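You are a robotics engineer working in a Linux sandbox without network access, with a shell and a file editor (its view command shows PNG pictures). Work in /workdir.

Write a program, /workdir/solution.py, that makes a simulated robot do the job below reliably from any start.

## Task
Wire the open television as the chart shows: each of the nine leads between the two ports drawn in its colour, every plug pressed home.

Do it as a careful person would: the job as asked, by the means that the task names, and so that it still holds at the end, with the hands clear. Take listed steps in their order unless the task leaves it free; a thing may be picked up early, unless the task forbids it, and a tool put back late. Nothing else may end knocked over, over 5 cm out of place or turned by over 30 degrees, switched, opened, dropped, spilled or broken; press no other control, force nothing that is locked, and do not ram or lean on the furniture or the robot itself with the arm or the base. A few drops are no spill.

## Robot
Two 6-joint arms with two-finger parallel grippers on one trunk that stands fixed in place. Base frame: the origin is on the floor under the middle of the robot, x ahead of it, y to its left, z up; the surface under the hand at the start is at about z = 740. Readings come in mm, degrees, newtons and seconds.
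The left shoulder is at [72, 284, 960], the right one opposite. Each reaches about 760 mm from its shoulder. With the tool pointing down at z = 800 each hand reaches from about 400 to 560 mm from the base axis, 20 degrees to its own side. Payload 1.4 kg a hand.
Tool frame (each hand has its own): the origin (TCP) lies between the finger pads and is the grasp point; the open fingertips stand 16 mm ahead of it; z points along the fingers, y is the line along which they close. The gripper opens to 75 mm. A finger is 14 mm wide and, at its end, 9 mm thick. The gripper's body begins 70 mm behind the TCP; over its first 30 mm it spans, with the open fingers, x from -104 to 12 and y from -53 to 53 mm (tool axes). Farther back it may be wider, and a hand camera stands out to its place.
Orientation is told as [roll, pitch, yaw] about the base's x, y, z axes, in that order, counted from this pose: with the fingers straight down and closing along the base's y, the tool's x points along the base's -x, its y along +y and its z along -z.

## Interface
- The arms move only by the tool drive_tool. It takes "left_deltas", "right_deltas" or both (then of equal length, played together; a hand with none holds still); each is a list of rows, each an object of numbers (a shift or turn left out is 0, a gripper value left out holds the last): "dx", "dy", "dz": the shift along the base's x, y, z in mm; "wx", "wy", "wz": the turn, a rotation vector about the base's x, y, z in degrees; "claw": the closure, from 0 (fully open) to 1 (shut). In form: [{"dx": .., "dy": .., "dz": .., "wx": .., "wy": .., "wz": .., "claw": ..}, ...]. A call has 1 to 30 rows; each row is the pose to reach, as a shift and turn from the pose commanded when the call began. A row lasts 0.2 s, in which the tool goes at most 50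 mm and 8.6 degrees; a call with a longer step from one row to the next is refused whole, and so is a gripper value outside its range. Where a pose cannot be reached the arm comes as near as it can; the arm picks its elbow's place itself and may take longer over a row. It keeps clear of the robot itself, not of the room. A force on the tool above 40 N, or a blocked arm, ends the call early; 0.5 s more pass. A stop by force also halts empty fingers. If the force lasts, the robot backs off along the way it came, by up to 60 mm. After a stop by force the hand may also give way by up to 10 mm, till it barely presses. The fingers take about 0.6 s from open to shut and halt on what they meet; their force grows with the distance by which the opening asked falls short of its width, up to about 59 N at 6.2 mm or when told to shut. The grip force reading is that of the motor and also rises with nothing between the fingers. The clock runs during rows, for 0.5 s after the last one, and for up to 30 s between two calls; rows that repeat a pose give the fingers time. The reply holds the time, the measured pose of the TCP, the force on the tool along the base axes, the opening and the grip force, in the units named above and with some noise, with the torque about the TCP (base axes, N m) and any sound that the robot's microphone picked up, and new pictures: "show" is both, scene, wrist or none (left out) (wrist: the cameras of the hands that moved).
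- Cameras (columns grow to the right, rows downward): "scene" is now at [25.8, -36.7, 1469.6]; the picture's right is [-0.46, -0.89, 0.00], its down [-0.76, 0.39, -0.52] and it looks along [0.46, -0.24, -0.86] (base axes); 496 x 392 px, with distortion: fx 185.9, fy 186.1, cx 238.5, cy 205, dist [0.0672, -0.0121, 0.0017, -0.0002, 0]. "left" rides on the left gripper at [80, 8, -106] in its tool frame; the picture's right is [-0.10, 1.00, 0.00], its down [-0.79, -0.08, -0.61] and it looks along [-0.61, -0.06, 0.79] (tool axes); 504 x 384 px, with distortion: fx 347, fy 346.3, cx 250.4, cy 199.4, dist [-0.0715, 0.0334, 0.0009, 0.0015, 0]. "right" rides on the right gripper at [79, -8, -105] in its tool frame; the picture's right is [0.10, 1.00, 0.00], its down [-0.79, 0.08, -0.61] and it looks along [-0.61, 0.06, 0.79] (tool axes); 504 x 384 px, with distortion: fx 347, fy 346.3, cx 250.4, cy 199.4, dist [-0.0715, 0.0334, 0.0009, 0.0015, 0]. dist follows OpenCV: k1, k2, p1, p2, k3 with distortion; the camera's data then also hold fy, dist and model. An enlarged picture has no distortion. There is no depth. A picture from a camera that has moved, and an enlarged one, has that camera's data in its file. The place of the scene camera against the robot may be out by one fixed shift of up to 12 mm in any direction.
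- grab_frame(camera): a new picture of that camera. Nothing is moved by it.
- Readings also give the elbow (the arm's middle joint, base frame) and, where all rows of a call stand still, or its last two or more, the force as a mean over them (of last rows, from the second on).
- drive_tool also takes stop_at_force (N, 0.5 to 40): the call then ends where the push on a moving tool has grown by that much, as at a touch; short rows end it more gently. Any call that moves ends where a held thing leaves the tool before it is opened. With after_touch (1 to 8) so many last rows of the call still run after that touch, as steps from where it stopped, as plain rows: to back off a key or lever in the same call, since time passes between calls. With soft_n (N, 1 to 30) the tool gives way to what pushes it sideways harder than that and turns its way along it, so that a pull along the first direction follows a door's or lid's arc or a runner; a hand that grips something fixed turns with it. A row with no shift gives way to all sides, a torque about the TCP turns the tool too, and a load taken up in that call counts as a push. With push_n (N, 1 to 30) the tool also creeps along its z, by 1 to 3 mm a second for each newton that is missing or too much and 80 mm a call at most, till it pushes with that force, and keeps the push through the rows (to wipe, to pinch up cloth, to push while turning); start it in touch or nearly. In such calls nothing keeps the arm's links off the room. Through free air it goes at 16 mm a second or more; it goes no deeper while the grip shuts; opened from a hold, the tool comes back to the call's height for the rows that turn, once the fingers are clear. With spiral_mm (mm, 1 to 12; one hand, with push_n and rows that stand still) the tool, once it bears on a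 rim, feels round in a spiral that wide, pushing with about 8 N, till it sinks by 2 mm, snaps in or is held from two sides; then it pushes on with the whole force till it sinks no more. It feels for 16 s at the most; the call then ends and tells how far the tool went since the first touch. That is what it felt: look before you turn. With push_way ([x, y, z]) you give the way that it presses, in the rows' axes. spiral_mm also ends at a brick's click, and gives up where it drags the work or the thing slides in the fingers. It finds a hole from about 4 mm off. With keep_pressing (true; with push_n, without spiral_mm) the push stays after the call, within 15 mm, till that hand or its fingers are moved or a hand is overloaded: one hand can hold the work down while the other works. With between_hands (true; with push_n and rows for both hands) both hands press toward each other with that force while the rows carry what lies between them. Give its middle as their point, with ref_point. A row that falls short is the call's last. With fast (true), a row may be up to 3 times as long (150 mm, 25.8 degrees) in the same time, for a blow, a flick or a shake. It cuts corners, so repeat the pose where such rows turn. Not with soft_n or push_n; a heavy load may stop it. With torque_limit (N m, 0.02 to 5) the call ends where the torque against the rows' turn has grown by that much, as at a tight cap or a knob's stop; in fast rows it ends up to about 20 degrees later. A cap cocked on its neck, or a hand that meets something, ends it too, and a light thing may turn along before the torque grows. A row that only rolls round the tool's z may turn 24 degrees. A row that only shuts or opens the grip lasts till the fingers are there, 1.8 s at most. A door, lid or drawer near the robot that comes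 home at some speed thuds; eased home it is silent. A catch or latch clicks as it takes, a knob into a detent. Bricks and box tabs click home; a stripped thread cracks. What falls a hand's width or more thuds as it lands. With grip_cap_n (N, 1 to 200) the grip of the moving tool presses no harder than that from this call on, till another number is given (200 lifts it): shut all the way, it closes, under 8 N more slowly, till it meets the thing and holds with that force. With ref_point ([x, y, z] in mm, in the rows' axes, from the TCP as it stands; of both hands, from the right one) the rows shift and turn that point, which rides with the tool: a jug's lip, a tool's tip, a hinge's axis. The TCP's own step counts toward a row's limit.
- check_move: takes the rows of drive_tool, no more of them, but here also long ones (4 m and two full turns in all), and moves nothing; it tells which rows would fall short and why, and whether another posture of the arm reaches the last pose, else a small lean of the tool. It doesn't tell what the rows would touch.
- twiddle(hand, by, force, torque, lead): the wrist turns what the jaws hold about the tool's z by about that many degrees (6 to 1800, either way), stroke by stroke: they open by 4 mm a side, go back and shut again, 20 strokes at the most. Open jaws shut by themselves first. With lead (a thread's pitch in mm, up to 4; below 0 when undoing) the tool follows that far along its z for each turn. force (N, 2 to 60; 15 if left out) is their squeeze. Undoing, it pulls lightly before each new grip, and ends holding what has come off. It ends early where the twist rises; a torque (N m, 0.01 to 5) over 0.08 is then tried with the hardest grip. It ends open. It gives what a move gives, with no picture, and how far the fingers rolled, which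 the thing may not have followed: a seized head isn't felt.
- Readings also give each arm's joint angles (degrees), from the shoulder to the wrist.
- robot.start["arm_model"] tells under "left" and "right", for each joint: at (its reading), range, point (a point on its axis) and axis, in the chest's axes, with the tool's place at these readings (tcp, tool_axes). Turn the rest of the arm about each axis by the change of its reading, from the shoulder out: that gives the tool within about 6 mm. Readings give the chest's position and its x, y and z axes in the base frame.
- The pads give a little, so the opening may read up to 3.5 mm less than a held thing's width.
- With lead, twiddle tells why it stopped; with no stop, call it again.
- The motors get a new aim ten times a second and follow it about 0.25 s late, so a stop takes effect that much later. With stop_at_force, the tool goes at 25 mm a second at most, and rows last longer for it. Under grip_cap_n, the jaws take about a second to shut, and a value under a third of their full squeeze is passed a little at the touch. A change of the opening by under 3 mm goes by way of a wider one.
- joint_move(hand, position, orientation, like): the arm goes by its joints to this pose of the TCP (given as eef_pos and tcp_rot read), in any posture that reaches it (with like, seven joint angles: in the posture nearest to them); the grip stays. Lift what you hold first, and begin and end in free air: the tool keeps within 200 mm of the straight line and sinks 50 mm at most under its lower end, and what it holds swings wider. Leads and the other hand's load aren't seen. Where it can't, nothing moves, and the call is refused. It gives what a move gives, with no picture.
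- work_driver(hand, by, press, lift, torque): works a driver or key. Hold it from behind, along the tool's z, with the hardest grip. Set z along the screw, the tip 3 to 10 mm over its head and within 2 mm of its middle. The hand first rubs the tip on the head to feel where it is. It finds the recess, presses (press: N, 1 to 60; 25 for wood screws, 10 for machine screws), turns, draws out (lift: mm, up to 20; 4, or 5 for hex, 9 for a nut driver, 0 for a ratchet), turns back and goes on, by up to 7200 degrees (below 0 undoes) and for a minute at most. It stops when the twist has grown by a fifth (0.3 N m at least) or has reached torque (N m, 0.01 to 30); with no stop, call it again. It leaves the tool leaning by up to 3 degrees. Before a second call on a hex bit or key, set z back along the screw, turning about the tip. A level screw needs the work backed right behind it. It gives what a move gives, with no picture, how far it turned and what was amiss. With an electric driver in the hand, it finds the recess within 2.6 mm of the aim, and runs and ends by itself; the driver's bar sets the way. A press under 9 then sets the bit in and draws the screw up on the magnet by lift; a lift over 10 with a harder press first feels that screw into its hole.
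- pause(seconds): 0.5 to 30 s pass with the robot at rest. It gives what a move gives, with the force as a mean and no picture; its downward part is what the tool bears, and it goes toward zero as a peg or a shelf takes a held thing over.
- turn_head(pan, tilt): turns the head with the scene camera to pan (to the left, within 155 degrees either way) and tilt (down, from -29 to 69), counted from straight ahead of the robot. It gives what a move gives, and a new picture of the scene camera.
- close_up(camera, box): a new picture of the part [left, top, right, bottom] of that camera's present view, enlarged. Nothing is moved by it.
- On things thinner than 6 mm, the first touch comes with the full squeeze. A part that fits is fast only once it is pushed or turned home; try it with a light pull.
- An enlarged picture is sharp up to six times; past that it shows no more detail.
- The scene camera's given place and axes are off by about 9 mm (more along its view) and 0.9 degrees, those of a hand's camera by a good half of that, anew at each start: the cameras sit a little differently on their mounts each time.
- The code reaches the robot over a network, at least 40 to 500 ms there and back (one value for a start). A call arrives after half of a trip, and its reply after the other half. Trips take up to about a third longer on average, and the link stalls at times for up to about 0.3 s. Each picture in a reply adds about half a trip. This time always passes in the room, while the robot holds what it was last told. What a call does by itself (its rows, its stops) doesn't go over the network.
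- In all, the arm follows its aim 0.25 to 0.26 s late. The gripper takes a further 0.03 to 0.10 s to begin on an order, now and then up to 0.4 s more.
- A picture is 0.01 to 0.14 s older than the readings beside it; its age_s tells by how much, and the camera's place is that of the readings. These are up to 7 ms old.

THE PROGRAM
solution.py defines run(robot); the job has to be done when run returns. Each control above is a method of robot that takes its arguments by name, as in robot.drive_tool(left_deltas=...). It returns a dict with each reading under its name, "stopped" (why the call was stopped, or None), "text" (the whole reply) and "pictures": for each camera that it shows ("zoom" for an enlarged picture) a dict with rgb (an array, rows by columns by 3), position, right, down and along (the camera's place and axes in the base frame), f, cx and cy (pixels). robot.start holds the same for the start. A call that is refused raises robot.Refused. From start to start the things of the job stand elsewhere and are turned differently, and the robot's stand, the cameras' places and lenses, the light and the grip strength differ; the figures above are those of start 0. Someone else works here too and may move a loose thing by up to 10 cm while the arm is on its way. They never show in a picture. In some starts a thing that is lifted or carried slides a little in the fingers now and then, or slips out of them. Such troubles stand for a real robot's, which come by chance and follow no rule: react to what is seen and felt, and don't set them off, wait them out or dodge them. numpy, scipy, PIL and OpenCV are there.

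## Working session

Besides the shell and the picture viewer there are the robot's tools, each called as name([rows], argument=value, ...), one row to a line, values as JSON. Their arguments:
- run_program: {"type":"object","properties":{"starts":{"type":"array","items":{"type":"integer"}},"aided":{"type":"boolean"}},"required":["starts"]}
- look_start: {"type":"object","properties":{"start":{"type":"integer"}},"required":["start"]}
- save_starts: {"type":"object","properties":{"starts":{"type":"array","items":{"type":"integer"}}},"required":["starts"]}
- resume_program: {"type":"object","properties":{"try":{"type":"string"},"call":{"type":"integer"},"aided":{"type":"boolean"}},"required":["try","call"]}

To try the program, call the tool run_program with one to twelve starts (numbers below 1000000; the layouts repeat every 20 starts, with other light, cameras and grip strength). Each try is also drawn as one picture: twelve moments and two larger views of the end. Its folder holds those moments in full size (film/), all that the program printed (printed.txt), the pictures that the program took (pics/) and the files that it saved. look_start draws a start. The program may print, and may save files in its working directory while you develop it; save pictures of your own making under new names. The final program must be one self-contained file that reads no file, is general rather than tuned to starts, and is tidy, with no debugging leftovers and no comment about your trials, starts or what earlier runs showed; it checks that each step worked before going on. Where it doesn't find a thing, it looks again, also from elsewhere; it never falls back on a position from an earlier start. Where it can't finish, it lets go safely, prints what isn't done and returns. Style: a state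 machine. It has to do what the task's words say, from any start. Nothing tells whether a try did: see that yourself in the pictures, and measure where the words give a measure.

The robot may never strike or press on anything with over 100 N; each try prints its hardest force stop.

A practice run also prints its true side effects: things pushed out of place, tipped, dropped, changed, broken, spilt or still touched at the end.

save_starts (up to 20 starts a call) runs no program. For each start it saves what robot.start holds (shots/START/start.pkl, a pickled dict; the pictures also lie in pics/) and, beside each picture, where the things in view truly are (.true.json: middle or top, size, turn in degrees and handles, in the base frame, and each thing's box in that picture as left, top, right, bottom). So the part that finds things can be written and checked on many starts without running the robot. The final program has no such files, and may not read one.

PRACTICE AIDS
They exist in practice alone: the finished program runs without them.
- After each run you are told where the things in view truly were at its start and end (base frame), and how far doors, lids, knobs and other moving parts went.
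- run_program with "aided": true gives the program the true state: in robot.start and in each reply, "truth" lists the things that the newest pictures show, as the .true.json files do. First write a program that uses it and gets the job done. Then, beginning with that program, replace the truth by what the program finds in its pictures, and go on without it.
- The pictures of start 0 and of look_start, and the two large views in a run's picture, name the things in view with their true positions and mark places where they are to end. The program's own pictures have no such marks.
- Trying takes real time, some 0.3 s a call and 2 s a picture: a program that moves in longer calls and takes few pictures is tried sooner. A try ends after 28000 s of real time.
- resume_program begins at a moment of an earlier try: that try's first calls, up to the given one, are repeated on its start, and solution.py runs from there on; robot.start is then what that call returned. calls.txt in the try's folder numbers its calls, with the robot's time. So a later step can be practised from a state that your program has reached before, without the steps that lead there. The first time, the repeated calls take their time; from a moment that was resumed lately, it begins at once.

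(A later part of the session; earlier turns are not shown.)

```bash
cd /workdir/dev; cat p0_dbg.py p8_dbg.py p1_geom.py p2_tv.py
```

```text
import numpy as np,pickle
np.set_printoptions(precision=1,suppress=True,linewidth=200)
def show(T): return np.r_[T[:3,3],turn_of(T[:3,:3])].round(1)
def showd(T): return np.r_[T[:3,3],turn_of(T[:3,:3]@DOWN)].round(1)
_LOG=None;_N=[0];_TRUTH=[[]]
def P(*a):
    global _LOG
    if _LOG is None: _LOG=open('log.txt','w')
    print(*[round(float(v),2) if isinstance(v,(float,np.floating)) else v for v in a],file=_LOG,flush=True)
def log(*a):
    if a[0]=='  drive':
        _,arm,n,o,r=a
        extra=[l for l in r['text'].split('\n') if not l.startswith(('left_','right_','chest','head pan','clock','left joints','right joints','Picture','picture','force stops so far')) and l.strip()]
        P(f"  #{_N[0]} {arm.name[0]} t={r['clock']:.0f} n={n}",showd(arm.tool()),'F',arm.get('force'),'w',arm.get('grip_width'),' | '.join(extra)[:330])
    else: P(*a)
def trs(col): return [(np.round(t['centre'],1).tolist(),t['yaw'],t.get('tilt')) for t in _TRUTH[0] if t['name']==col+' plug']
def near_truth(arm,col):
    ts=trs(col);p=arm.read()[:3,3]
    return min(ts,key=lambda t:norm(t[0]-p)) if ts else None
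def dbg_truth(rig,lead,tag): P('  truth',tag,trs(lead.colour))
def dbg_keep(arm,pic,tag,lead,T,share,guess=None,socket=None):
    t=near_truth(arm,lead.colour);tool=arm.tool()
    import cv2
    pickle.dump(dict(n=_N[0],tag=tag,col=lead.colour,w=lead.width,P=T,share=share,guess=guess,socket=socket,T=pic.T,tool=tool,mount=arm.mount,held=arm.held,base=arm.rig.base,truth=t,opening=float(arm.get('grip_width')),f=pic.f,c=pic.c,mask=cv2.imencode('.png',pic.mask)[1],jpg=cv2.imencode('.jpg',pic.rgb,[cv2.IMWRITE_JPEG_QUALITY,96,cv2.IMWRITE_JPEG_SAMPLING_FACTOR,cv2.IMWRITE_JPEG_SAMPLING_FACTOR_444])[1]),open(f'k{_N[0]:04d}{tag}.pkl','wb'))
    if tag=='held': W=tool@T;P('  held',_N[0],'a',angle_of(T),'grip',apply(T,GRIP_POINT),'moved',show(inv(guess)@T)[:3],'sh',share,'tilt',np.degrees(np.arccos(-W[2,2])),'true',t and t[2])
    elif tag=='slot': P('  slot',_N[0],T[:3,3],'sh',share)
    else: P('  '+tag,_N[0],T[:3,3],'tilt',np.degrees(np.arccos(-T[2,2])),'hd',heading(T[:3,2]),'moved',None if guess is None else show(inv(guess)@T),'sh',share,'true',t and t[2])
def dbg_look(arm,tag,lead,socket):
    pic=arm.look(np.vstack([mouth(socket)+lattice([-9,9],[-13,13],[0]),round_plug(arm.plug(),3)]));dbg_keep(arm,pic,tag,lead,arm.plug(),0,None,socket)
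def dbg_over(rig): rig.look(lattice([-40,250],[-250,340],[0]))
ONLY=None
def dbg_choose(job):
    global _SEED
    _SEED=int(job.rig.robot.start['pictures']['scene']['rgb'].astype(int).sum())
    if ONLY:
        for l in job.leads: l.setbacks=0 if l.colour in ONLY(_SEED) else 99
    P('base',show(inv(job.rig.base)),'mounts',job.left.mount_share,job.right.mount_share,[l.colour for l in job.leads if not l.setbacks])
def dbg_seated(arm,lead):
    if arm.name=='left' and lead.seated and norm(arm.tool()[:3,3]-mouth(lead.seated[-1]))<70:
        socket=lead.seated[-1];G=seated_plug(socket);pic=arm.look(round_plug(G,8))
        dbg_keep(arm,pic,'seated',lead,G,0,None,socket)
def dbg_stands(job,pic):
    P('stands',_N[0],dict(job.rig.sounds),' '.join(f"{l.colour[:3]}{s}{'*' if s in l.seated else ''}={stands_in(pic,l,s):.2f}" for l in job.leads for s in l.sockets))
    pickle.dump(dict(T=pic.T,f=pic.f,c=pic.c,n=_N[0],seated={l.colour:list(l.seated) for l in job.leads}),open(f's{_N[0]:04d}.pkl','wb'))
_NOTE=[None]
def dbg_note(x=None):
    if x is not None: _NOTE[0]=np.array(x)
    return _NOTE[0]
def dbg_skip(lead): return lead.setbacks>=99
def dbg_tray(job): P('  tray truth',[(t['name'][:3],t['centre']) for t in _TRUTH[0] if t['name'].endswith('lead')][:3])
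_call=Rig.call
def call(self,control,**k):
    _N[0]+=1;r=_call(self,control,**k)
    if 'truth' in r: _TRUTH[0]=r['truth']
    return r
Rig.call=call
import copy
import re
from collections import Counter
from functools import lru_cache, partial

import cv2
import numpy as np
from scipy.optimize import linear_sum_assignment
from scipy.sparse import coo_matrix
from scipy.sparse.csgraph import dijkstra
from scipy.spatial.distance import cdist
from scipy.spatial.transform import Rotation

# ---------------------------------------------------------------- geometry
# Poses are 4 x 4 matrices; lengths are in mm and angles in degrees.

UP = np.array([0.0, 0.0, 1.0])


def pose(p=(0, 0, 0), R=None):
    T = np.eye(4)
    T[:3, 3] = p
    if R is not None:
        T[:3, :3] = R
    return T


def turn(vector):
    """The rotation matrix of a rotation vector."""
    return Rotation.from_rotvec(np.radians(vector)).as_matrix()


def turn_of(R):
    return np.degrees(Rotation.from_matrix(R).as_rotvec())


def rx(a):
    c, s = np.cos(np.radians(a)), np.sin(np.radians(a))
    return np.array([[1, 0, 0], [0, c, -s], [0, s, c]])


def ry(a):
    c, s = np.cos(np.radians(a)), np.sin(np.radians(a))
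    return np.array([[c, 0, s], [0, 1, 0], [-s, 0, c]])


def rz(a):
    c, s = np.cos(np.radians(a)), np.sin(np.radians(a))
    return np.array([[c, -s, 0], [s, c, 0], [0, 0, 1]])


def inv(T):
    return pose(-T[:3, :3].T @ T[:3, 3], T[:3, :3].T)


def apply(T, points):
    return np.asarray(points, float) @ T[:3, :3].T + T[:3, 3]


def norm(v):
    return np.linalg.norm(v, axis=-1)


def unit(v):
    v = np.asarray(v, float)
    return v / np.maximum(norm(v), 1e-9)[..., None]


def heading(v):
    return np.degrees(np.arctan2(v[1], v[0]))


def wrap(a):
    return (a + 180) % 360 - 180


def lattice(*axes):
    """All combinations of the given values, one to a row."""
    return np.stack(np.meshgrid(*axes, indexing="ij"), -1).reshape(-1, len(axes)).astype(float)


def span(reach, step):
    return np.arange(-round(reach / step), round(reach / step) + 1) * step


def nudge(x, about):
    """The motion that shifts by x[:3] and turns by x[3:] about a point."""
    R = turn(x[3:])
    return pose(about - R @ about + x[:3], R)


def lifted(T, height):
    return pose(height * UP) @ T


def backed(T, distance):
    return T @ pose(-distance * UP)


def blend(a, b, k):
    """The pose that lies the share k of the way from a to b."""
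    return pose((1 - k) * a[:3, 3] + k * b[:3, 3], turn(k * turn_of(b[:3, :3] @ a[:3, :3].T)) @ a[:3, :3])


class Picture:
    """A picture with its camera, whose pose is T."""

    def __init__(self, data):
        self.rgb = np.asarray(data["rgb"])
        self.size = np.array(self.rgb.shape[1::-1])
        axes = np.column_stack([data["right"], data["down"], data["along"]])
        self.T = pose(data["position"], Rotation.from_matrix(axes).as_matrix())
        self.f = np.array([data["f"], data.get("fy", data["f"])], float)
        self.c = np.array([data["cx"], data["cy"]], float)
        self.dist = np.array(data.get("dist", np.zeros(5)), float)
        self.log = np.log(cv2.GaussianBlur(self.rgb.astype(np.float32), (0, 0), 0.7) + 12)
        self.mask = np.zeros(self.rgb.shape[:2], np.uint8)

    @property
    def eye(self):
        return self.T[:3, 3]

    def project(self, points):
        q = (np.asarray(points, float) - self.eye) @ self.T[:3, :3]
        depth = np.maximum(q[..., 2], 1e-3)
        x, y = np.clip(q[..., 0] / depth, -2, 2), np.clip(q[..., 1] / depth, -2, 2)
        if self.dist.any():
            k1, k2, p1, p2, k3 = self.dist
            r = x * x + y * y
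            g = 1 + r * (k1 + r * (k2 + r * k3))
            x, y = x * g + 2 * p1 * x * y + p2 * (r + 2 * x * x), y * g + p1 * (r + 2 * y * y) + 2 * p2 * x * y
        return np.stack([x, y], -1) * self.f + self.c

    def rays(self, pixels):
        xy = (np.asarray(pixels, float).reshape(-1, 2) - self.c) / self.f
        if self.dist.any():
            xy = cv2.undistortPointsIter(xy[:, None], np.eye(3), self.dist, None, None, (3, 30, 1e-8))[:, 0]
        return unit(np.c_[xy, np.ones(len(xy))] @ self.T[:3, :3].T)

    def on_plane(self, pixels, frame, z):
        """Where the pixels' rays meet the level z of a frame, in that frame."""
        eye, rays = apply(inv(frame), self.eye), self.rays(pixels) @ frame[:3, :3]
        return eye + rays * ((z - eye[2]) / np.minimum(rays[:, 2:], -1e-3))

    def inside(self, uv, margin=0):
        return ((uv >= margin) & (uv <= self.size - 1 - margin)).all(-1)

    def hide(self, points, margin=0):
        """Marks what lies behind the convex body of these points as not to be used."""
        hull = cv2.convexHull(np.round(self.project(points)).astype(np.int32))
        cv2.fillConvexPoly(self.mask, hull, 1)
        if margin:
            cv2.polylines(self.mask, [hull], True, 1, 2 * margin)

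    def shows(self, uv, margin=0):
        return self.inside(uv, margin) & (sample(self.mask, uv) == 0)


def sample(image, uv):
    """The image's values at pixels of any array shape."""
    flat = np.asarray(uv, np.float32).reshape(-1, 2)
    count, width = len(flat), 1024
    flat = np.concatenate([flat, np.zeros((-count % width or width, 2), np.float32)]).reshape(-1, width, 2)
    out = cv2.remap(image, flat, None, cv2.INTER_LINEAR, borderMode=cv2.BORDER_REPLICATE)
    return out.reshape(-1, *image.shape[2:])[:count].reshape(uv.shape[:-1] + image.shape[2:])


class Edges:
    """Points on a model's edges: place, tangent, outward direction and the step in log colour from outside to inside."""

    def __init__(self):
        self.rows = []

    def line(self, a, b, out, step, gap, trim=0.0):
        a, b = np.array(a, float), np.array(b, float)
        length = norm(b - a) - 2 * trim
        count = max(int(round(length / gap)), 1)
        for k in range(count):
            along = trim + length * (k + 0.5) / count
            self.rows.append(np.r_[a + unit(b - a) * along, unit(b - a), out, step])

    def rectangle(self, x0, x1, y0, y1, z, step, gap, trim):
        self.line((x0, y0, z), (x0, y1, z), (-1, 0, 0), step, gap, trim)
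        self.line((x1, y0, z), (x1, y1, z), (1, 0, 0), step, gap, trim)
        self.line((x0, y0, z), (x1, y0, z), (0, -1, 0), step, gap, trim)
        self.line((x0, y1, z), (x1, y1, z), (0, 1, 0), step, gap, trim)

    def done(self):
        return np.array(self.rows)


def edge_pixels(pic, T, edges):
    """The pixels of a model's edge points and their outward normals in the picture."""
    P = apply(T, edges[:, :3])
    uv = pic.project(P)
    along = unit(pic.project(P + 0.2 * edges[:, 3:6] @ T[:3, :3].T) - uv)
    normal = along[:, ::-1] * [1, -1]
    outward = pic.project(P + 0.2 * edges[:, 6:9] @ T[:3, :3].T) - uv
    return uv, normal * np.where((normal * outward).sum(1) < 0, -1, 1)[:, None]


def contrast(change, step):
    """How strongly a change of log colour goes the expected way; with a step of zero, any way counts."""
    return np.where(step.any(-1), (change * step).sum(-1), 0.5 * norm(change))


def seek_edges(pic, uv, normal, step, reach):
    """Looks along each normal for the expected colour step. Gives the offset in pixels and the step's strength."""
    offsets = np.arange(-reach - 2, reach + 3.0)
    side = normal[:, None, ::-1] * [1, -1]
    line = uv[:, None] + offsets[None, :, None] * normal[:, None]
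    colours = sum(sample(pic.log, line + k * side) for k in (-1, 0, 1)) / 3
    slope = contrast(colours[:, :-2] - colours[:, 2:], step[:, None])
    near = 1 - 0.5 * (offsets[2:-2] / (reach + 1)) ** 2
    peak = (slope[:, 1:-1] >= slope[:, :-2]) & (slope[:, 1:-1] >= slope[:, 2:])
    best = (np.where(peak, np.sqrt(np.maximum(slope[:, 1:-1], 0)), 0) * near).argmax(1)
    rows = np.arange(len(uv))
    a, b, c = slope[rows, best], slope[rows, best + 1], slope[rows, best + 2]
    fine = np.clip(0.5 * (a - c) / np.minimum(a - 2 * b + c, -1e-6), -0.5, 0.5)
    return offsets[best + 2] + fine, np.where(peak[rows, best], b, 0)


def score_shifts(pic, T, edges, shifts, gap, cap=0.3, toll=0.0):
    """How many of a model's edge points fit the picture at each shift of its pose T, less a toll for each that shows.

    The colours are probed a gap of pixels to both sides, and their contrast counts up to the cap.
    """
    normal = edge_pixels(pic, T, edges)[1]
    uv = pic.project(apply(T, edges[:, :3]) + shifts[:, None])
    change = sample(pic.log, uv - gap * normal) - sample(pic.log, uv + gap * normal)
    return ((np.clip(contrast(change, edges[:, 9:12]) / cap, -1, 1) - toll) * pic.shows(uv)).sum(1)


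def leeway(shifts, turns, ray=None, depth=0.0, spin=0.0):
    """How far a pose may be from its guess, as a covariance.

    If a ray is given, it may shift along it only by the depth, and turn about it by the spin more.
    """
    spread = np.diag(np.r_[shifts, turns] ** 2.0)
    if ray is not None:
        along = np.outer(ray, ray)
        spread[:3, :3] = (np.eye(3) - along) @ spread[:3, :3] @ (np.eye(3) - along) + depth ** 2 * along
        spread[3:, 3:] += spin ** 2 * along
    return spread + 1e-6 * np.eye(6)


def fit_edges(pics, edges, T, spread, reaches, about, prior=None, floor=0.06):
    """Moves a model's pose T till its edges lie on those of the pictures. Gives the pose and the share that fits.

    spread: the leeway from the prior, in the model's axes and with turns about a point.
    """
    about, prior = np.array(about, float), T if prior is None else prior
    pull, share = np.linalg.inv(spread), 0.0
    for reach in reaches:
        rows = []
        for pic in pics:
            uv, normal = edge_pixels(pic, T, edges)
            use = pic.shows(uv, 3)
            if use.any():
                uv, normal, part = uv[use], normal[use], edges[use]
                moved = [pic.project(apply(T @ nudge(d, about), part[:, :3])) for d in 0.05 * np.eye(6)]
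                slopes = [((m - uv) * normal).sum(1) / 0.05 for m in moved]
                rows += list(np.column_stack([*seek_edges(pic, uv, normal, part[:, 9:12], reach), *slopes]))
        if len(rows) < 6:
            return T, 0.0
        miss, strength, J = np.split(np.array(rows), [1, 2], axis=1)
        miss, weight = miss[:, 0], np.clip(strength[:, 0] / floor - 1, 0, 1)
        away = inv(prior) @ T
        away = np.r_[apply(away, about) - about, turn_of(away[:3, :3])]
        x, noise = np.zeros(6), max(reach / 2.5, 1.0)
        for scale in (2.0, 1.4, 1.0, 0.7, 0.5, 0.5):
            w = weight / (1 + ((miss - J @ x) / (scale * noise)) ** 2) ** 2 / noise ** 2
            x = np.linalg.solve(J.T @ (J * w[:, None]) + pull, J.T @ (w * miss) - pull @ away)
        T = T @ nudge(x, about)
        share = float((weight * (abs(miss - J @ x) < 1.5 * noise)).mean())
    return T, share


# ---------------------------------------------------------------- the television
# The set's frame: x away from its speakers' edge, y along that edge, z = 0 at the ports' tops.

BOARD_Z = -11.5
GREEN, AMBER, BLUE = (-0.45, 0.75, -0.3), (0.55, 0.15, -0.7), (-0.55, -0.15, 0.7)
BLACK, WHITE = (-0.33, -0.33, -0.33), (0.33, 0.33, 0.33)
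BOARDS = [  # x from, x to, y from, y to, z, colour against the chassis
    (54.2, 184.2, -54, 116, BOARD_Z, GREEN),
    (54, 184.5, 155.8, 306, BOARD_Z, AMBER),
    (201, 229.5, 222.6, 279, BOARD_Z, WHITE),
    (200.5, 230.5, 56, 186, BOARD_Z, GREEN),
    (201.5, 230.3, -69, -19, BOARD_Z, BLUE),
    (92, 176.4, -94, -70, BOARD_Z, AMBER),
    (-17, 9, 62, 114, BOARD_Z, GREEN),
    (-19.2, 19.2, -88.2, 16, -13.5, BLACK),
    (-19.2, 19.2, 153.8, 258, -13.5, BLACK),
    (-16.3, 16.3, 268.5, 324.5, -13.5, BLACK),
]
SOCKETS = np.array([  # x, y and the width of the plug that fits
    (0, 0, 11), (-4, 80, 11), (0, 170, 11), (0, 286, 14), (70, 6, 11), (70, 52, 11),
    (70, 98, 11), (70, 284, 14), (104, -36, 14), (124, 98, 18), (124, 174, 18), (152, -82, 14),
    (168, -6, 14), (168, 58, 18), (166, 284, 11), (215, -50, 14), (215, 128, 18), (215, 244, 11),
], float)
SLOT_DEPTH, SLOT_PLAY = 5.6, 2.4  # a slot's size along x; how much narrower than its plug's body it is


def board_edges():
    edges = Edges()
    for *outline, colour in BOARDS:
        edges.rectangle(*outline, colour, gap=7, trim=3)
    return edges.done()


def slot_edges(sockets, gap=2.5):
    edges = Edges()
    for x, y, width in sockets:
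        a, b = SLOT_DEPTH / 2 + 0.25, (width - SLOT_PLAY) / 2 + 0.25
        edges.rectangle(x - a, x + a, y - b, y + b, 0, BLACK, gap, trim=0.8)
    return edges.done()


SET_MIDDLE = np.array([105, 116, BOARD_Z])
SET_CORNERS = lattice([-35, 245], [-108, 340], [-49, 0])
BOARD_EDGES = board_edges()
SET_EDGES = np.vstack([BOARD_EDGES, slot_edges(SOCKETS)])


def search_set(pic, T, reach, yaws, cell=2.0):
    """Slides and turns the set in its own plane to where the boards' colours fit best. Gives the score and the pose."""
    low, high = np.array([-25.0, -100.0]), np.array([237.0, 330.0])
    shape = tuple(((high - low) / cell).astype(int))
    model = np.zeros((*shape, 3), np.float32)
    for x0, x1, y0, y1, _, colour in BOARDS:
        (i0, j0), (i1, j1) = np.round((np.array([[x0, y0], [x1, y1]]) - low) / cell).astype(int)
        model[i0:i1, j0:j1] = colour

    def detail(image):
        return cv2.GaussianBlur(image, (0, 0), 1) - cv2.GaussianBlur(image, (0, 0), 5)

    model, pad = detail(model), int(reach / cell)
    i, j = np.meshgrid(np.arange(-pad, shape[0] + pad), np.arange(-pad, shape[1] + pad), indexing="ij")
    grid = np.dstack([low[0] + (i + 0.5) * cell, low[1] + (j + 0.5) * cell, np.full(i.shape, BOARD_Z)])
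    best = -np.inf, T
    for yaw in yaws:
        turned = T @ nudge(np.array([0, 0, 0, 0, 0, yaw], float), SET_MIDDLE)
        uv = pic.project(apply(turned, grid))
        seen = pic.shows(uv).astype(np.uint8)
        flat = np.clip(detail(sample(pic.log, uv)), -0.2, 0.2) * cv2.erode(seen, np.ones((5, 5), np.uint8))[..., None]
        score = cv2.matchTemplate(flat, model, cv2.TM_CCORR)
        a, b = np.unravel_index(score.argmax(), score.shape)
        if score[a, b] > best[0]:
            best = score[a, b], turned @ pose([(a - pad) * cell, (b - pad) * cell, 0])
    return best


def locate_set(pic, T, reach, spread):
    """The set's pose from one picture and a guess T, with the share of its edges that fit."""
    start = search_set(pic, T, reach, span(6, 3))[1] if reach else T
    about = pic.on_plane(pic.c * [1, 0.7], start, 0)[0]
    rough = fit_edges([pic], BOARD_EDGES, start, spread, (12, 8, 5), about)[0]
    return fit_edges([pic], SET_EDGES, rough, spread, (4, 3, 2), about, prior=start)


def find_set(pic):
    """The set's pose in the base frame from a wide picture of the table, with the share of its edges that fit."""
    tries = [search_set(pic, pose([300, 200 * k, 789], rz(45 * k)), 300, span(20, 5), 5.0) for k in (-1, 0, 1)]
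    return locate_set(pic, max(tries, key=lambda found: found[0])[1], 0, leeway((20, 20, 4), (1, 1, 5)))


def find_chart(pic):
    """Where the chart's drawing would hang if it were as large as the set, from a wide picture in the set's frame."""
    pic.hide(SET_CORNERS)
    tries = []
    for distance, yaw in lattice(850 * 1.07 ** np.arange(6), [-12, 0, 12]):
        middle = pic.eye + distance * unit(np.array([450, -50, 80]) - pic.eye)
        tries.append(search_set(pic, pose(middle, rz(yaw) @ ry(-60)) @ pose(-SET_MIDDLE), 400, [0], 5.0))
    return max(tries, key=lambda found: found[0])[1]


def read_chart(pic, T):
    """The two sockets of each colour from an enlarged picture of the chart near the pose T, or None."""
    edges = BOARD_EDGES.copy()
    edges[:, 2] = BOARD_Z
    T, share = fit_edges([pic], edges, T, leeway((30, 30, 80), (12, 12, 8)), (14, 10, 7, 5, 3, 3), SET_MIDDLE)
    spots = np.c_[SOCKETS[:, :2], np.full(len(SOCKETS), BOARD_Z)]
    uv = pic.project(apply(T, spots[:, None] + lattice(span(2, 1), span(3, 1), [0])))
    grey = sample(pic.log, pic.project(apply(T, lattice([36], np.arange(-80, 320, 10), [BOARD_Z]))))
    seen = np.median(sample(pic.log, uv), 1) - chroma(np.median(grey, 0))
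    names = list(COLOURS) * 2
    cost = np.array([unlikeness(seen, name) for name in names])
    order = linear_sum_assignment(cost)[1]
    pairs = {name: (order[k], order[k + len(COLOURS)]) for k, name in enumerate(COLOURS)}
    log("chart", share, cost[np.arange(len(names)), order].max())
    if share > 0.6 and pic.inside(uv).all() and all(SOCKETS[a, 2] == SOCKETS[b, 2] for a, b in pairs.values()):
        return pairs
    return None


CHASSIS = (-27, 237, -100, 332, -18)  # x from, x to, y from, y to, top
TRAY_Z = -44.0
PARTS = np.array([  # what stands up from the boards
    (100, 136, 16, 48, 1), (163, 177, 197, 238, 3), (100, 136, 212, 243, 3), (109, 131, 273, 295, -3),
    (64, 76, 173, 212, 3), (65, 77, 231, 253, -2), (135, 161, -50, -30, -4),
] + [(x - 6.5, x + 6.5, y - w / 2 - 1, y + w / 2 + 1, 0) for x, y, w in SOCKETS])
FLOORS = np.array([CHASSIS] + [board[:5] for board in BOARDS])


def top_of(boxes, points, margin=0.0):
    """The height of the highest box under each point."""
    x, y = np.asarray(points)[..., 0, None], np.asarray(points)[..., 1, None]
    over = (x > boxes[:, 0] - margin) & (x < boxes[:, 1] + margin) & (y > boxes[:, 2] - margin) & (y < boxes[:, 3] + margin)
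    return np.where(over, boxes[:, 4], TRAY_Z).max(-1)


def mouth(socket):
    return SOCKETS[socket] * [1, 1, 0]
```

```bash
cd /workdir/dev; cat p3_plug.py p4_hand.py
```

```text
# ---------------------------------------------------------------- leads and their plugs
# A plug's frame: the origin at the tip of its tongue, z the way it goes in, y along its width.

TONGUE, PLUG_LENGTH, PLUG_THICKNESS, CABLE = 7.5, 24.2, 9.0, 202.0
BODY = np.array([0, 0, -16.0])  # the middle of a plug's body
COLOURS = {
    "yellow": (230, 200, 33), "blue": (52, 91, 197), "brown": (118, 68, 46),
    "green": (50, 155, 66), "white": (232, 230, 222), "pink": (229, 113, 159),
    "purple": (127, 61, 177), "red": (204, 49, 42), "orange": (233, 116, 33),
}
CELL = 1.5  # the size of a cell in the maps on which leads are sought


class Lead:
    """A lead and its two sockets, the nearer one first."""

    def __init__(self, colour, sockets):
        self.colour, self.width = colour, SOCKETS[sockets[0], 2]
        self.sockets = sorted(sockets, key=lambda socket: SOCKETS[socket, :2] @ [1, -0.01])
        self.seated, self.setbacks = [], 0
        self.loose = None  # the pose in which a plug that is in no socket is expected

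    @property
    def free(self):
        """The socket to fill next."""
        return next(socket for socket in self.sockets if socket not in self.seated)


def chroma(log):
    return log - np.mean(log, axis=-1, keepdims=True)


def hue_of(colour):
    """The direction in log colour in which a lead stands out."""
    return np.array(WHITE) if colour == "white" else unit(chroma(np.log(np.array(COLOURS[colour]) + 12.0)))


def unlikeness(log, colour):
    """How far log colours are from a lead's colour, in light, shade or glare."""
    gain, glare = lattice(0.8 ** np.arange(-1, 6), [0, 25, 55]).T
    shades = np.log(np.minimum(gain[:, None] * np.add.outer(glare, COLOURS[colour]), 255) + 12)
    tolls = 0.08 * abs(np.log(gain / 0.8)) + glare * (1.5 - gain) / 500
    return (cdist(shades, log.reshape(-1, 3)) + tolls[:, None]).min(0).reshape(log.shape[:-1])


class Map:
    """A picture's colours at a grid of points."""

    def __init__(self, pic, grid):
        uv = pic.project(grid)
        self.grid, self.log, self.seen = grid, sample(pic.log, uv), pic.shows(uv)
        self.unlike = {colour: unlikeness(self.log, colour) for colour in COLOURS}

    def ground(self, size):
        return cv2.medianBlur(np.uint8(np.clip(40 * self.log + 0.5, 0, 255)), size).astype(np.float32) / 40

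    def like(self, colour, reach=21):
        """How much each point looks like a lead of this colour, from 0 to 1. White outshines the ground within a reach."""
        if colour == "white":
            brighter = self.log.mean(-1) - cv2.dilate(self.ground(31).mean(-1), np.ones((reach, reach), np.uint8))
            like = np.clip(brighter / 0.09 - 0.3, 0, 1) * np.clip(2 - norm(chroma(self.log)) / 0.15, 0, 1)
        else:
            own, rival = self.unlike[colour], np.min([self.unlike[other] for other in COLOURS if other != colour], 0)
            like = np.clip(0.5 + (rival - own) / 0.25, 0, 1) * np.clip((0.75 - own) / 0.3, 0, 1)
        return np.float32(like * self.seen)

    def like_cable(self, colour):
        """The same, with what is so thin that its colour blends with the ground's."""
        ground = self.ground(9)
        change, full = chroma(self.log - ground), chroma(np.log(0.8 * np.array(COLOURS[colour]) + 12) - ground)
        thin = np.clip(norm(change) / norm(full) / 0.35, 0, 1) * np.clip(((unit(change) * unit(full)).sum(-1) - 0.9) / 0.05, 0, 1)
        return np.float32(np.maximum(self.like(colour), thin * self.seen * (colour != "white")))


def level_grid(frame, xs, ys):
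    return apply(frame, lattice(xs, ys, [0])).reshape(len(xs), len(ys), 3)


def plug_pose(tip, yaw, tilt):
    """A plug's pose. At a tilt of 0 it points down, at -90 along the heading yaw."""
    return pose(tip, rz(yaw) @ ry(tilt) @ DOWN)


def spot_plugs(like, line, grid, width, count):
    """The likeliest plugs on maps of likeness to plug and cable, whose cells lie at the grid's points: score and pose."""
    u, v = np.meshgrid(span(39, CELL), span(39, CELL), indexing="ij")

    def mean_over(part, image=like):
        return cv2.filter2D(image, -1, np.float32(part / part.sum()), borderType=cv2.BORDER_CONSTANT)

    yaws, scores = np.arange(0, 360, 10), []
    for yaw in yaws:
        along, across, _ = np.tensordot(rz(-yaw), [u, v, 0 * u], 1)
        body = mean_over((abs(along) < 8) & (abs(across) < width / 2))
        cable = mean_over((along < -13) & (along > -36) & (abs(across) < 2), line)
        beside = (along < 10) & (along > -36) & (abs(abs(across) - np.where(along > -12, width / 2 + 7, 8)) < 2.5)
        around = mean_over(beside | (abs(along - 22) < 3) & (abs(across) < width / 2 + 3))
        scores.append(np.minimum(body, 0.45 + cable) + 0.3 * np.minimum(cable, body) - 1.5 * around)
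    best, turned, found = np.max(scores, 0), np.argmax(scores, 0), []
    for _ in range(count):
        at = np.unravel_index(best.argmax(), best.shape)
        found.append((best[at], plug_pose(grid[at], yaws[turned[at]], -90) @ pose(-BODY)))
        best[norm(grid - grid[at]) < 25] = -1
    return found


def cheapest_ways(cost, ends):
    """The cells on the cheapest way over a map from each of these cells to each earlier one."""
    index = np.arange(cost.size).reshape(cost.shape)
    links = [(index[1:], index[:-1], 1), (index[:, 1:], index[:, :-1], 1),
             (index[1:, 1:], index[:-1, :-1], 1.41), (index[1:, :-1], index[:-1, 1:], 1.41)]
    a, b, length = np.hstack([[one.ravel(), other.ravel(), np.full(one.size, step)] for one, other, step in links])
    a, b = a.astype(int), b.astype(int)
    graph = coo_matrix((length * (cost.flat[a] + cost.flat[b]), (a, b)), (cost.size, cost.size)).tocsr()
    before = dijkstra(graph, False, ends, return_predecessors=True)[1]
    for i in range(len(ends)):
        for j in range(i):
            way = [ends[j]]
            while way[-1] != ends[i]:
                way.append(before[i, way[-1]])
            yield i, j, np.array(way)


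def map_bench(pic, low, high):
    """The map on which lying leads are sought between two corners."""
    xs, ys = np.arange(low[0], high[0], CELL), np.arange(low[1], high[1], CELL)
    return Map(pic, level_grid(pose((TRAY_Z + PLUG_THICKNESS / 2) * UP), xs, ys))


def find_lead(pic, bench, lead):
    """Seeks a lying lead on a map. Gives a score and, for both ends, a score and the plug's pose.

    Where a straight lead has one end hidden, that end gets a score of 0.
    """
    line, points = bench.like_cable(lead.colour), bench.grid.reshape(-1, 3)
    spots, options = spot_plugs(bench.like(lead.colour), line, bench.grid, lead.width, 6), []
    for score, plug in spots:
        ways = turned(plug, BODY, rolls=span(14, 1))
        cells = np.array([apply(T, lattice([0], span(3, 1.5), np.arange(-160, -30, 5)))[:, :2] for T in ways])
        filled = sample(line, ((cells - points[0, :2]) / CELL)[..., ::-1]).reshape(len(ways), 5, -1).max(1).mean(1)
        plug = ways[int(round(np.flatnonzero(filled > filled.max() - 0.02).mean()))]
        other = backed(plug, CABLE + 2 * PLUG_LENGTH) @ pose(R=rx(180))
        options.append((score + 2 * filled.max() - 1.5, [(score, plug), (0.0, other)]))
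    ends = [norm(points - apply(plug, [0, 0, -PLUG_LENGTH])).argmin() for _, plug in spots]
    for i, j, way in cheapest_ways(1.25 - line, ends):
        length = norm(np.diff(points[np.r_[way[::8], way[-1]]], axis=0)).sum()
        slack = length - norm(points[way[0]] - points[way[-1]])
        score = min(spots[i][0], spots[j][0]) + line.flat[way].mean() - abs(length - CABLE) / 60 - min(slack / 100, 0.5)
        options.append((score, [spots[i], spots[j]]))
    score, ends = max(options, key=lambda option: option[0])
    return score, [(own, come_to_rest(pic, plug)) for own, plug in ends]


def come_to_rest(pic, plug):
    """The pose of a lying plug, moved along the camera's ray onto the set if that is where the ray comes down."""
    tip = pic.on_plane(pic.project(plug[:3, 3]), np.eye(4), BOARD_Z + PLUG_THICKNESS / 2)[0]
    return pose(tip, plug[:3, :3]) if top_of(FLOORS, tip) > TRAY_Z else plug


def seated_plug(socket):
    return plug_pose(mouth(socket) - TONGUE * UP, 0, 0)


def stands_in(pic, lead, socket):
    """How much the place of a seated plug's upper half has the lead's colour, from 0 to 1."""
    like = Map(pic, level_grid(pose(mouth(socket) + 13 * UP), span(39, 1.3), span(39, 1.3))).like(lead.colour, 1)
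    return float(cv2.blur(like, (int(lead.width / 1.3) - 1, 7))[28:33, 28:33].max())


def slab(x, y, z, bevel=0.0):
    """The corners of a level rectangle about the z axis, with its corners cut off."""
    return np.vstack([lattice([-x, x], [bevel - y, y - bevel], [z]), lattice([bevel - x, x - bevel], [-y, y], [z])])


@lru_cache
def plug_parts(width):
    """The corners of a plug's body, collar and tongue."""
    x, y = PLUG_THICKNESS / 2, width / 2
    body = np.vstack([slab(x - 0.8, y - 0.8, -7.5), slab(x, y, -8.3, 0.8), slab(x, y, -23.4, 0.8), slab(x - 0.8, y - 0.8, -24.2)])
    collar = np.vstack([slab(x + 0.35, y + 0.35, -21.2, 0.3), slab(x + 0.35, y + 0.35, -23.0, 0.3)])
    tongue = np.vstack([slab(2.32, y - 1.28, -7.5), slab(2.32, y - 1.28, -1.35), slab(1.47, y - 2.13, 0)])
    return body, collar, tongue


def within(ring, uv):
    """Which pixels lie inside a convex ring of pixels."""
    side, to = np.roll(ring, -1, 0) - ring, uv[:, None] - ring
    cross = side[:, 0] * to[..., 1] - side[:, 1] * to[..., 0]
    return (cross > 0).all(1) | (cross < 0).all(1)


def plug_edges(pic, T, lead, gap=1.0):
    """The outline of a plug and the edge of its rear face, as the picture's camera sees them at the pose T."""
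    eye = apply(inv(T), pic.eye)
    rings = [part[cv2.convexHull(np.float32(pic.project(apply(T, part))), returnPoints=False)[:, 0]] for part in plug_parts(lead.width)]
    outlines = [pic.project(apply(T, ring)) for ring in rings]
    from_behind = eye[2] < -TONGUE
    covers = ([1] if from_behind else [1, 2], [0], [0] if from_behind else [])
    hue, rows = hue_of(lead.colour), []
    for k, ring in enumerate(rings):
        sides = np.roll(ring, -1, 0) - ring
        outs = unit(np.cross(sides, ring - eye))
        outs *= np.sign((outs * (ring - ring.mean(0))).sum(1))[:, None]
        counts = (norm(sides) / gap - 0.2).astype(int)
        on = np.repeat(np.arange(len(ring)), counts)
        along = (np.arange(len(on)) - (np.cumsum(counts) - counts)[on] + 0.5) / counts[on]
        points = ring[on] + along[:, None] * sides[on]
        inside = np.array([within(outline, pic.project(apply(T, points))) for outline in outlines])
        steps = np.outer(np.ones(len(on)) if k < 2 else -1.0 * inside[0], hue)
        if lead.colour == "white":
            steps[inside[2] | (k == 2)] = 0
        at_cable = (points[:, 2] < -20) & (abs(points[:, 1]) < 2.5)
        rows += list(np.hstack([points, unit(sides)[on], outs[on], steps])[~inside[covers[k]].any(0) & ~at_cable])
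    if eye[2] < -PLUG_LENGTH - 20 and abs(eye[0]) > 20:
        for y in np.arange(1.2 - lead.width / 2, lead.width / 2 - 1, gap):
            rows.append([np.sign(eye[0]) * 4.1, y, -23.8, 0, 1, 0, 0, 0, -1, 0, 0, 0])
    return np.array(rows)


def coloured(pic, T, lead):
    """How much of a plug's body at the pose T has the lead's hue in the picture."""
    uv = pic.project(apply(T, lattice([0], span(lead.width / 2 - 1.5, 1), np.arange(-22, -9))))
    tint = chroma(sample(pic.log, uv[pic.shows(uv)]))
    fits = norm(tint) < 0.2 if lead.colour == "white" else tint @ hue_of(lead.colour) > np.maximum(0.75 * norm(tint), 0.1)
    return fits.sum() / max(len(fits), 1)


def turned(plug, about, rolls=(0,), tilts=(0,), twists=(0,)):
    """The plug's pose, turned about one of its points and its x, y and z axes in each of these ways."""
    return [plug @ nudge(np.r_[0, 0, 0, spin], about) for spin in lattice(rolls, tilts, twists)]


def fit_plug(pics, lead, guesses, shifts, spread, steps=(0, 0, 0)):
    """Tries each pose at each shift in pictures from one place, and refines the best. Gives the pose and its fit (0 to 1).

    steps: by how much the best are also tried turned to both sides about each axis.
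    """
    scale = pics[0].f[0] / norm(guesses[0][:3, 3] - pics[0].eye)

    def best_of(poses, shifts, gap, count):
        ranked = []
        for T in poses:
            edges = plug_edges(pics[0], T, lead, gap)
            score = np.mean([score_shifts(pic, T, edges, shifts, max(0.5 * gap * scale, 1.2), 0.2, 0.3) for pic in pics], 0)
            T = pose(shifts[score.argmax()]) @ T
            ranked.append((score.max() * min(coloured(pics[0], T, lead) + 0.3, 1), T))
        return sorted(ranked, key=lambda item: -item[0])[:count]

    fits, near = [], lattice(span(1.5, 0.5), span(1.5, 0.5), [0]) @ pics[0].T[:3, :3].T
    for _, start in best_of(guesses, shifts, 1.5, 4):
        if any(steps):
            start = best_of(turned(start, BODY, *[sorted({-step, 0, step}) for step in steps]), near, 1.0, 1)[0][1]
        T = start
        for reach in (1.2, 0.7, 0.35):
            edges = plug_edges(pics[0], T, lead)
            T, share = fit_edges(pics, edges, T, spread, [max(round(reach * scale), 2)] * 2, BODY, start, 0.04)
        fits.append((best_of([T], np.zeros((1, 3)), 0.5, 1)[0][0], T, share * min(coloured(pics[0], T, lead) / 0.6, 1)))
    return max(fits, key=lambda fit: fit[0])[1:]


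# ---------------------------------------------------------------- the hand and the arm's reach

DOWN = np.diag([-1.0, 1.0, -1.0])  # the tool's axes with the fingers straight down
SIDES = {"left": 1, "right": -1}
OPENING = 75.0
FINGERTIP = 16.0
FINGER = np.array([  # the corners of a finger as it shows, in the tool frame, y counted from its inner face
    (6.75, 0, 13.2), (6.75, 2.25, 13.2), (7.2, 6.7, -13.7), (7.9, 21.4, -50.6), (-7.3, 0, 13.2), (-44.3, 0, -38.1),
    (-7.3, 2.25, 13.2), (6.4, 23, -60), (6.4, 0, -60), (-60, 0, -60), (-60, 10, -60), (7.2, 0, -13.7),
])
PALM = lattice([-104, 14], [-62, 62], [-100, -60])
HAND_BALLS = np.array([(0, 0, 8, 8), (81, 8, -117, 24), (-3, 48, -42, 20), (-3, -48, -42, 20), (-71, 0, -54, 62)], float)
PLATE_MIDDLE, PLATE_HALF = np.array([50, 0, 830]), np.array([110, 432, 20])
JOINT_LOW = np.array([-148, -88, 13.8, -88, 2, -118.0])
JOINT_HIGH = np.array([173, 118, 175, 88, 178, 118.0])


def finger(side, opening):
    return (FINGER + [0, opening / 2, 0]) * [1, side, 1]


def finger_edges(opening):
    edges = Edges()
    for side in (-1, 1):
        tip, outer, knee, shoulder, back, rear = finger(side, opening)[:6]
        edges.line(outer, knee, (0, side, 0), BLACK, 3, 1.5)
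        edges.line(knee, knee + 0.75 * (shoulder - knee), (0, side, 0), BLACK, 4, 3)
        edges.line(tip, outer, (1, 0, 1), BLACK, 0.55)
        edges.line(back, back + 0.6 * (rear - back), (0, -side, 0), BLACK, 5, 2)
    return edges.done()


def find_mount(pic, tool, opening):
    """The hand camera's pose in the tool frame, from where the open fingers show in its picture."""
    edges = finger_edges(opening)
    shifts = lattice(span(16, 1), span(10, 1), span(17, 1))
    best = shifts[score_shifts(pic, tool, edges, shifts @ tool[:3, :3].T, 1.5).argmax()]
    T, share = fit_edges([pic], edges, tool @ pose(best), leeway((4, 4, 4), (0.4, 0.4, 0.4)), (3, 2, 2), edges[:, :3].mean(0))
    return inv(T) @ pic.T, share


def joints_for(hand, T):
    """The six joint angles that give the tool this pose in the base frame, or None."""
    s, R = SIDES[hand], T[:3, :3]
    wrist = T[:3, 3] - 166.3 * R[:, 2] - 44 * R[:, 0] - [60, 300 * s, 960]
    yaw = heading(wrist)
    z = rz(-yaw) @ R[:, 2]
    pitch, lean = np.degrees(np.arctan2(-z[0], -z[2])), np.degrees(np.arcsin(np.clip(z[1], -1, 1)))
    roll = heading((rx(-lean) @ ry(-pitch) @ rz(-yaw) @ R @ DOWN)[:, 0])
    joint = rz(-yaw) @ wrist + ry(pitch) @ [0, 0, 74] - [20, 0, 0]
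    upper, fore = 264, np.hypot(245, 60)
    cosine = (joint @ joint - upper ** 2 - fore ** 2) / (2 * upper * fore)
    if abs(cosine) > 1:
        return None
    bend = np.arccos(cosine)
    shoulder = np.degrees(np.arctan2(joint[0], joint[2]) - np.arctan2(fore * np.sin(bend), upper + fore * cosine))
    elbow = np.degrees(bend + np.arctan2(60, 245))
    return np.array([-s * yaw, shoulder, elbow, pitch - shoulder - elbow + 180, 90 + s * lean, s * roll])


def joint_margin(hand, T):
    """How many degrees the joint nearest to its end has left at this pose."""
    q = joints_for(hand, T)
    return -90.0 if q is None else float(np.minimum(q - JOINT_LOW, JOINT_HIGH - q).min())


def pose_at(hand, q):
    """The tool's pose in the base frame at these joint angles."""
    s = SIDES[hand]
    yaw, pitch = rz(-s * q[0]), ry(q[1] + q[2] + q[3] - 180)
    R = yaw @ pitch @ rx(s * (q[4] - 90)) @ rz(s * q[5]) @ DOWN
    wrist = [20, 0, 0] + ry(q[1]) @ ([0, 0, 264] + ry(q[2]) @ [-60, 0, 245]) - pitch @ [0, 0, 74]
    return pose(yaw @ wrist + [60, 300 * s, 960] + 166.3 * R[:, 2] + 44 * R[:, 0], R)


def clearance(hand, T):
    """How far the hand keeps from the robot's own base plate and from the foot of its arm."""
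    centres = apply(T, HAND_BALLS[:, :3] * [1, SIDES[hand], 1])
    plate = norm(np.maximum(abs(centres - PLATE_MIDDLE) - PLATE_HALF, 0))
    foot = np.hypot(np.maximum(norm(abs(centres[:, :2] - [60, 0]) - [0, 300]) - 58, 0), np.maximum(centres[:, 2] - 1000, 0))
    return float((np.minimum(plate, foot) - HAND_BALLS[:, 3]).min())


def lowest(T):
    """The height of the lowest part of the hand at this pose, apart from the fingers."""
    return min(apply(T, PALM)[:, 2].min(), apply(T, HAND_BALLS[1, :3])[2] - HAND_BALLS[1, 3])


def limbs(hand, T):
    """Balls (place and radius) that cover the hand and the arm at this pose in the base frame, all but the fingertips."""
    s, q = SIDES[hand], joints_for(hand, T)
    balls = [np.c_[apply(T, HAND_BALLS[1:, :3] * [1, s, 1]), HAND_BALLS[1:, 3]]]
    if q is not None:
        frame = pose([60, 300 * s, 960], rz(-s * q[0]))
        elbow = [20, 0, 0] + ry(q[1]) @ [0, 0, 264]
        joint = elbow + ry(q[1] + q[2]) @ [-60, 0, 245]
        chain = [*apply(frame, [[20, 0, 0], elbow, joint]), apply(T, [-44, 0, -166]), apply(T, [-44, 0, -100])]
        balls += [np.c_[np.linspace(a, b, int(norm(b - a) / 45) + 2), np.full(int(norm(b - a) / 45) + 2, 48)] for a, b in zip(chain, chain[1:])]
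    return np.vstack(balls)


def apart(left, right):
    """How far the two arms keep from each other at these poses in the base frame."""
    a, b = limbs("left", left), limbs("right", right)
    return float((norm(a[:, None, :3] - b[:, :3]) - a[:, None, 3] - b[:, 3]).min())
```

```bash
cd /workdir/dev; cat p5_arm.py
```

```text
# ---------------------------------------------------------------- moving and looking

DEAD_BAND = np.array([0.25, -0.45, 0.45, -0.35, 0.32, 0.32])  # how far friction holds each joint off its aim
STIFFNESS = np.array([1.4, 1.4, 1.4, 0.175, 0.175, 0.175])  # of the joints, in N m a degree
FELL_SHORT = re.compile(r"(\w+) hand out of reach.*?row (\d+).*?short by ([\d.]+) mm and ([\d.]+) deg")
PARKED = {"left": [100, 580, 1000], "right": [100, -600, 1000]}
SHAKE = np.array([2.6, -2.3, 2.0, -1.7, 1.4, -1.1, 0.8, -0.5, 0.2, 0])


class Setback(Exception):
    """A step that didn't work."""


def box_round(pic, points, most=6.0):
    """The part of a picture, in its proportions, that holds these points."""
    uv = pic.project(points)
    low, high = uv.min(0), uv.max(0)
    half = pic.size / 2 * np.clip(((high - low) / pic.size).max(), 1 / most, 1)
    centre = np.clip((low + high) / 2, half, pic.size - half)
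    return np.r_[centre - half, centre + half]


class Rig:
    """The robot, its latest readings, and the pose of its base in the set's frame."""

    def __init__(self, robot):
        self.robot, self.reply, self.base = robot, robot.start, np.eye(4)
        self.camera = Picture(self.reply["pictures"]["scene"])
        self.left, self.right = Arm(self, "left"), Arm(self, "right")
        self.sounds = Counter()

    def call(self, control, **arguments):
        try:
            reply = getattr(self.robot, control)(**arguments)
        except self.robot.Refused as refusal:
            raise Setback(f"{control} was refused ({refusal})") from refusal
        if "clock" in reply:
            self.reply = reply
        for sounds in re.findall(r"heard:(.*)", reply["text"]):
            self.sounds.update(re.findall(r"\w+", sounds))
        return reply

    def picture(self, camera, box=None):
        """A new picture, enlarged if a box is given, with its camera as the robot reads it."""
        if box is None:
            return Picture(self.call("grab_frame", camera=camera)["pictures"][camera])
        return Picture(self.call("close_up", camera=camera, box=[int(round(v)) for v in box])["pictures"]["zoom"])

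    def turn_head(self, pan, tilt):
        self.camera = Picture(self.call("turn_head", pan=pan, tilt=tilt)["pictures"]["scene"])

    def look(self, points=None):
        """A picture of the head's camera in the set's frame, enlarged round the points if any are given."""
        pic = self.picture("scene", None if points is None else box_round(self.camera, apply(inv(self.base), points)))
        pic.T = self.base @ pic.T
        return pic

    def tracks(self, goals, pace):
        """For each arm the rows that lead through its poses, in step with the other's and so many mm long at most."""
        tracks = {arm: [arm.aim] for arm in goals}
        for poses in zip(*goals.values()):
            legs = [arm.between(tracks[arm][-1], arm.as_read(T)) for arm, T in zip(goals, poses)]
            steps = [inv(leg(k)) @ leg(k + 0.1) for leg in legs for k in np.arange(10) / 10]
            count = int(10 * max(max(norm(T[:3, 3]) / pace, norm(turn_of(T[:3, :3])) / 7.5) for T in steps)) + 1
            for arm, leg in zip(goals, legs):
                tracks[arm] += [leg(k / count) for k in range(1, count + 1)]
        return {arm: track[1:] for arm, track in tracks.items()}

    def follow(self, tracks, opening=None):
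        """Commands one row for each pose, given as the arm reads it."""
        for first in range(0, max(map(len, tracks.values())), 30):
            batches = {arm: track[first:first + 30] for arm, track in tracks.items()}
            reply = self.call("drive_tool", **{f"{arm.name}_deltas": arm.rows(batch, opening) for arm, batch in batches.items()})
            short = FELL_SHORT.search(reply["text"])
            for arm, batch in batches.items():
                before, arm.aim = [arm.aim, *batch][:int(short[2]) + 1 if short else None][-2:]
                if reply["stopped"]:
                    arm.aim = arm.read()
                elif short and short[1] == arm.name and "would meet" in reply["text"]:
                    arm.aim = blend(arm.aim, before, min(float(short[3]) / (norm((arm.aim - before)[:3, 3]) + 0.1), 1))
                elif short and short[1] == arm.name and (float(short[3]) > 5 or float(short[4]) > 3):
                    arm.aim = arm.read()
                log("  drive", arm, len(batch), None, reply)
            if reply["stopped"]:
                raise Setback(f"a move was stopped ({reply['stopped']})")
            if short and any(norm((arm.aim - track[-1])[:3, 3]) > 25 for arm, track in tracks.items()):
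                raise Setback("a pose was out of reach")
            if short:
                return

    def move(self, goals, pace=40.0):
        self.follow(self.tracks(goals, pace))


class Arm:
    """One arm. Its poses are in the set's frame: the readings, corrected by what its camera saw last."""

    def __init__(self, rig, name):
        self.rig, self.name = rig, name
        self.shift, self.tilt = np.zeros(3), np.eye(3)
        self.aim = self.read()
        self.held = None  # the pose of the plug between the fingers, in the tool frame
        self.camera = Picture(rig.reply["pictures"][name])
        self.told_mount = inv(self.read()) @ self.camera.T
        self.mount, self.mount_share = find_mount(self.camera, self.read(), self.get("grip_width"))

    def get(self, reading):
        return np.array(self.rig.reply[f"{self.name}_{reading}"], float)

    def read(self):
        return pose(self.get("eef_pos"), Rotation.from_euler("xyz", self.get("tcp_rot"), degrees=True).as_matrix() @ DOWN)

    def corrected(self, read):
        return self.rig.base @ pose(read[:3, 3] + self.shift, self.tilt @ read[:3, :3])

    def as_read(self, T):
        T = inv(self.rig.base) @ T
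        return pose(T[:3, 3] - self.shift, self.tilt.T @ T[:3, :3])

    def tool(self):
        return self.corrected(self.read())

    def plug(self):
        return self.tool() @ self.held

    def holds(self):
        return self.held is not None and self.get("grip_width") > 2.5

    def look(self, points=None):
        """A picture of the hand's camera, enlarged round the points if any are given, with the hand masked."""
        self.camera.T = self.tool() @ self.mount
        pic = self.rig.picture(self.name, None if points is None else box_round(self.camera, points))
        tool = self.corrected(pic.T @ inv(self.told_mount))
        pic.T = tool @ self.mount
        for side in (-1, 1):
            pic.hide(apply(tool, finger(side, self.get("grip_width"))), int(pic.f[0] / 170))
        pic.hide(apply(tool, PALM))
        return pic

    def correct(self, motion):
        """Takes it that the tool's true pose is this motion of the one believed so far."""
        true, read = inv(self.rig.base) @ motion @ self.tool(), self.read()
        self.shift, self.tilt = true[:3, 3] - read[:3, 3], true[:3, :3] @ read[:3, :3].T

    def sight_set(self, near=False):
        """Corrects the readings by a picture of the set; `near` if they were so corrected close by. Tells whether it fitted."""
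        pic = self.look()
        if self.held is not None:
            pic.hide(apply(self.plug(), plug_parts(18)[0]), 2)
        for reach in (0, 20, 70, 130) if near else (20, 70, 130):
            T, share = locate_set(pic, np.eye(4), reach, leeway((20, 20, 15), (4, 4, 5)))
            step = (inv(T) @ self.tool() - self.tool())[:3, 3]
            log("sight", self.name, reach, show(inv(self.tool()) @ inv(T) @ self.tool()), round(share, 2))
            if share > 0.7 or share > 0.55 and (norm(step) < 15 if near else abs(step[2]) < 30):
                self.correct(inv(T))
                return True
        return False

    def room(self, T):
        """How well the arm reaches a pose: below zero it is too near a joint's end or the robot's own body."""
        T = self.as_read(T)
        return min(joint_margin(self.name, T) - 4, (clearance(self.name, T) - 10) / 2)

    def eased(self, T):
        """The pose, leant away from the arm's foot or toward it as little as it takes to be within reach."""
        out = unit((T[:3, 3] - apply(self.rig.base, [60, 300 * SIDES[self.name], 0])) * [1, 1, 0])
        leant = [pose(T[:3, 3], turn(a * np.cross(out, UP)) @ T[:3, :3]) for a in sorted(range(-30, 61, 5), key=abs)]
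        return max(leant, key=lambda T: min(self.room(T), 3))

    def pressing(self, T, point, force):
        """The aim with which a point of the tool, resting at the pose T, presses straight down with a force."""
        q = joints_for(self.name, self.as_read(T))
        if q is None:
            return lifted(T, -2 * force)
        drops = [apply(self.corrected(pose_at(self.name, q + d)), point)[2] - apply(T, point)[2] for d in 0.01 * np.eye(6)]
        return self.corrected(pose_at(self.name, q - np.degrees(drops) * force / 10 / STIFFNESS))

    def rows(self, track, opening):
        steps = [np.r_[T[:3, 3] - self.aim[:3, 3], turn_of(T[:3, :3] @ self.aim[:3, :3].T)] for T in track]
        rows = [dict(zip(("dx", "dy", "dz", "wx", "wy", "wz"), map(float, step))) for step in steps]
        if opening is not None:
            rows[0]["claw"] = 1 - float(opening) / OPENING
        return rows

    def follow(self, track, opening=None):
        self.rig.follow({self: track}, opening)

    def between(self, start, goal):
        """The way from one pose as read to another with all joints turning evenly, as a function of 0 to 1."""
        a, b = joints_for(self.name, start), joints_for(self.name, goal)
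        if a is None or b is None:
            return lambda k: blend(start, goal, k)
        b = np.clip(b, JOINT_LOW + 1, JOINT_HIGH - 1)
        return lambda k: pose_at(self.name, (1 - k) * a + k * b)

    def track(self, goals, pace):
        return self.rig.tracks({self: goals}, pace)[self]

    def move(self, *goals, pace=40.0, opening=None):
        self.follow(self.track(goals, pace), opening)

    def shaken(self, read, strength):
        q = joints_for(self.name, read)
        return read if q is None else pose_at(self.name, q + strength * DEAD_BAND)

    def shake_to(self, goal, pace=20.0, opening=None):
        """Goes to a pose and works the joints' friction off by a dying shake."""
        track = self.track([goal], pace)
        self.follow(track + [self.shaken(track[-1], s) for s in SHAKE], opening)

    def settle(self, goal, tolerance=1.0, tries=3, pace=20.0, opening=None):
        """Goes to a pose in free air, and learns by how much the arm hangs off its aim there."""
        for _ in range(tries):
            self.shake_to(goal, pace, opening)
            miss = self.read()[:3, 3] - self.aim[:3, 3]
            self.aim = pose(miss * (1 if norm(miss) > 2.5 else 0.5)) @ self.aim
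            spin = turn_of(self.read()[:3, :3] @ self.aim[:3, :3].T)
            self.aim[:3, :3] = turn(spin * (1 if norm(spin) > 1 else 0.5)) @ self.aim[:3, :3]
            if norm(miss) < tolerance:
                break

    def wiggle(self, poses):
        """Goes slowly through the poses, shaking the joints so that their friction doesn't lead the tool astray."""
        track = [self.as_read(T) for T in poses]
        self.follow([self.shaken(T, (-1) ** k) for k, T in enumerate(track)] + track[-1:])

    def grip(self, opening):
        self.follow([self.aim], opening)
        return float(self.get("grip_width"))

    def park(self):
        """Goes to the side, where the arm is in the way neither of the other nor of the head's camera."""
        if norm(self.get("eef_pos") - PARKED[self.name]) > 50:
            self.aim = self.read()
            try:
                self.move(self.corrected(pose(PARKED[self.name], DOWN)))
            except Setback:
                self.rig.call("joint_move", hand=self.name, position=PARKED[self.name], orientation=[0, 0, 0])
                self.aim = self.read()
```

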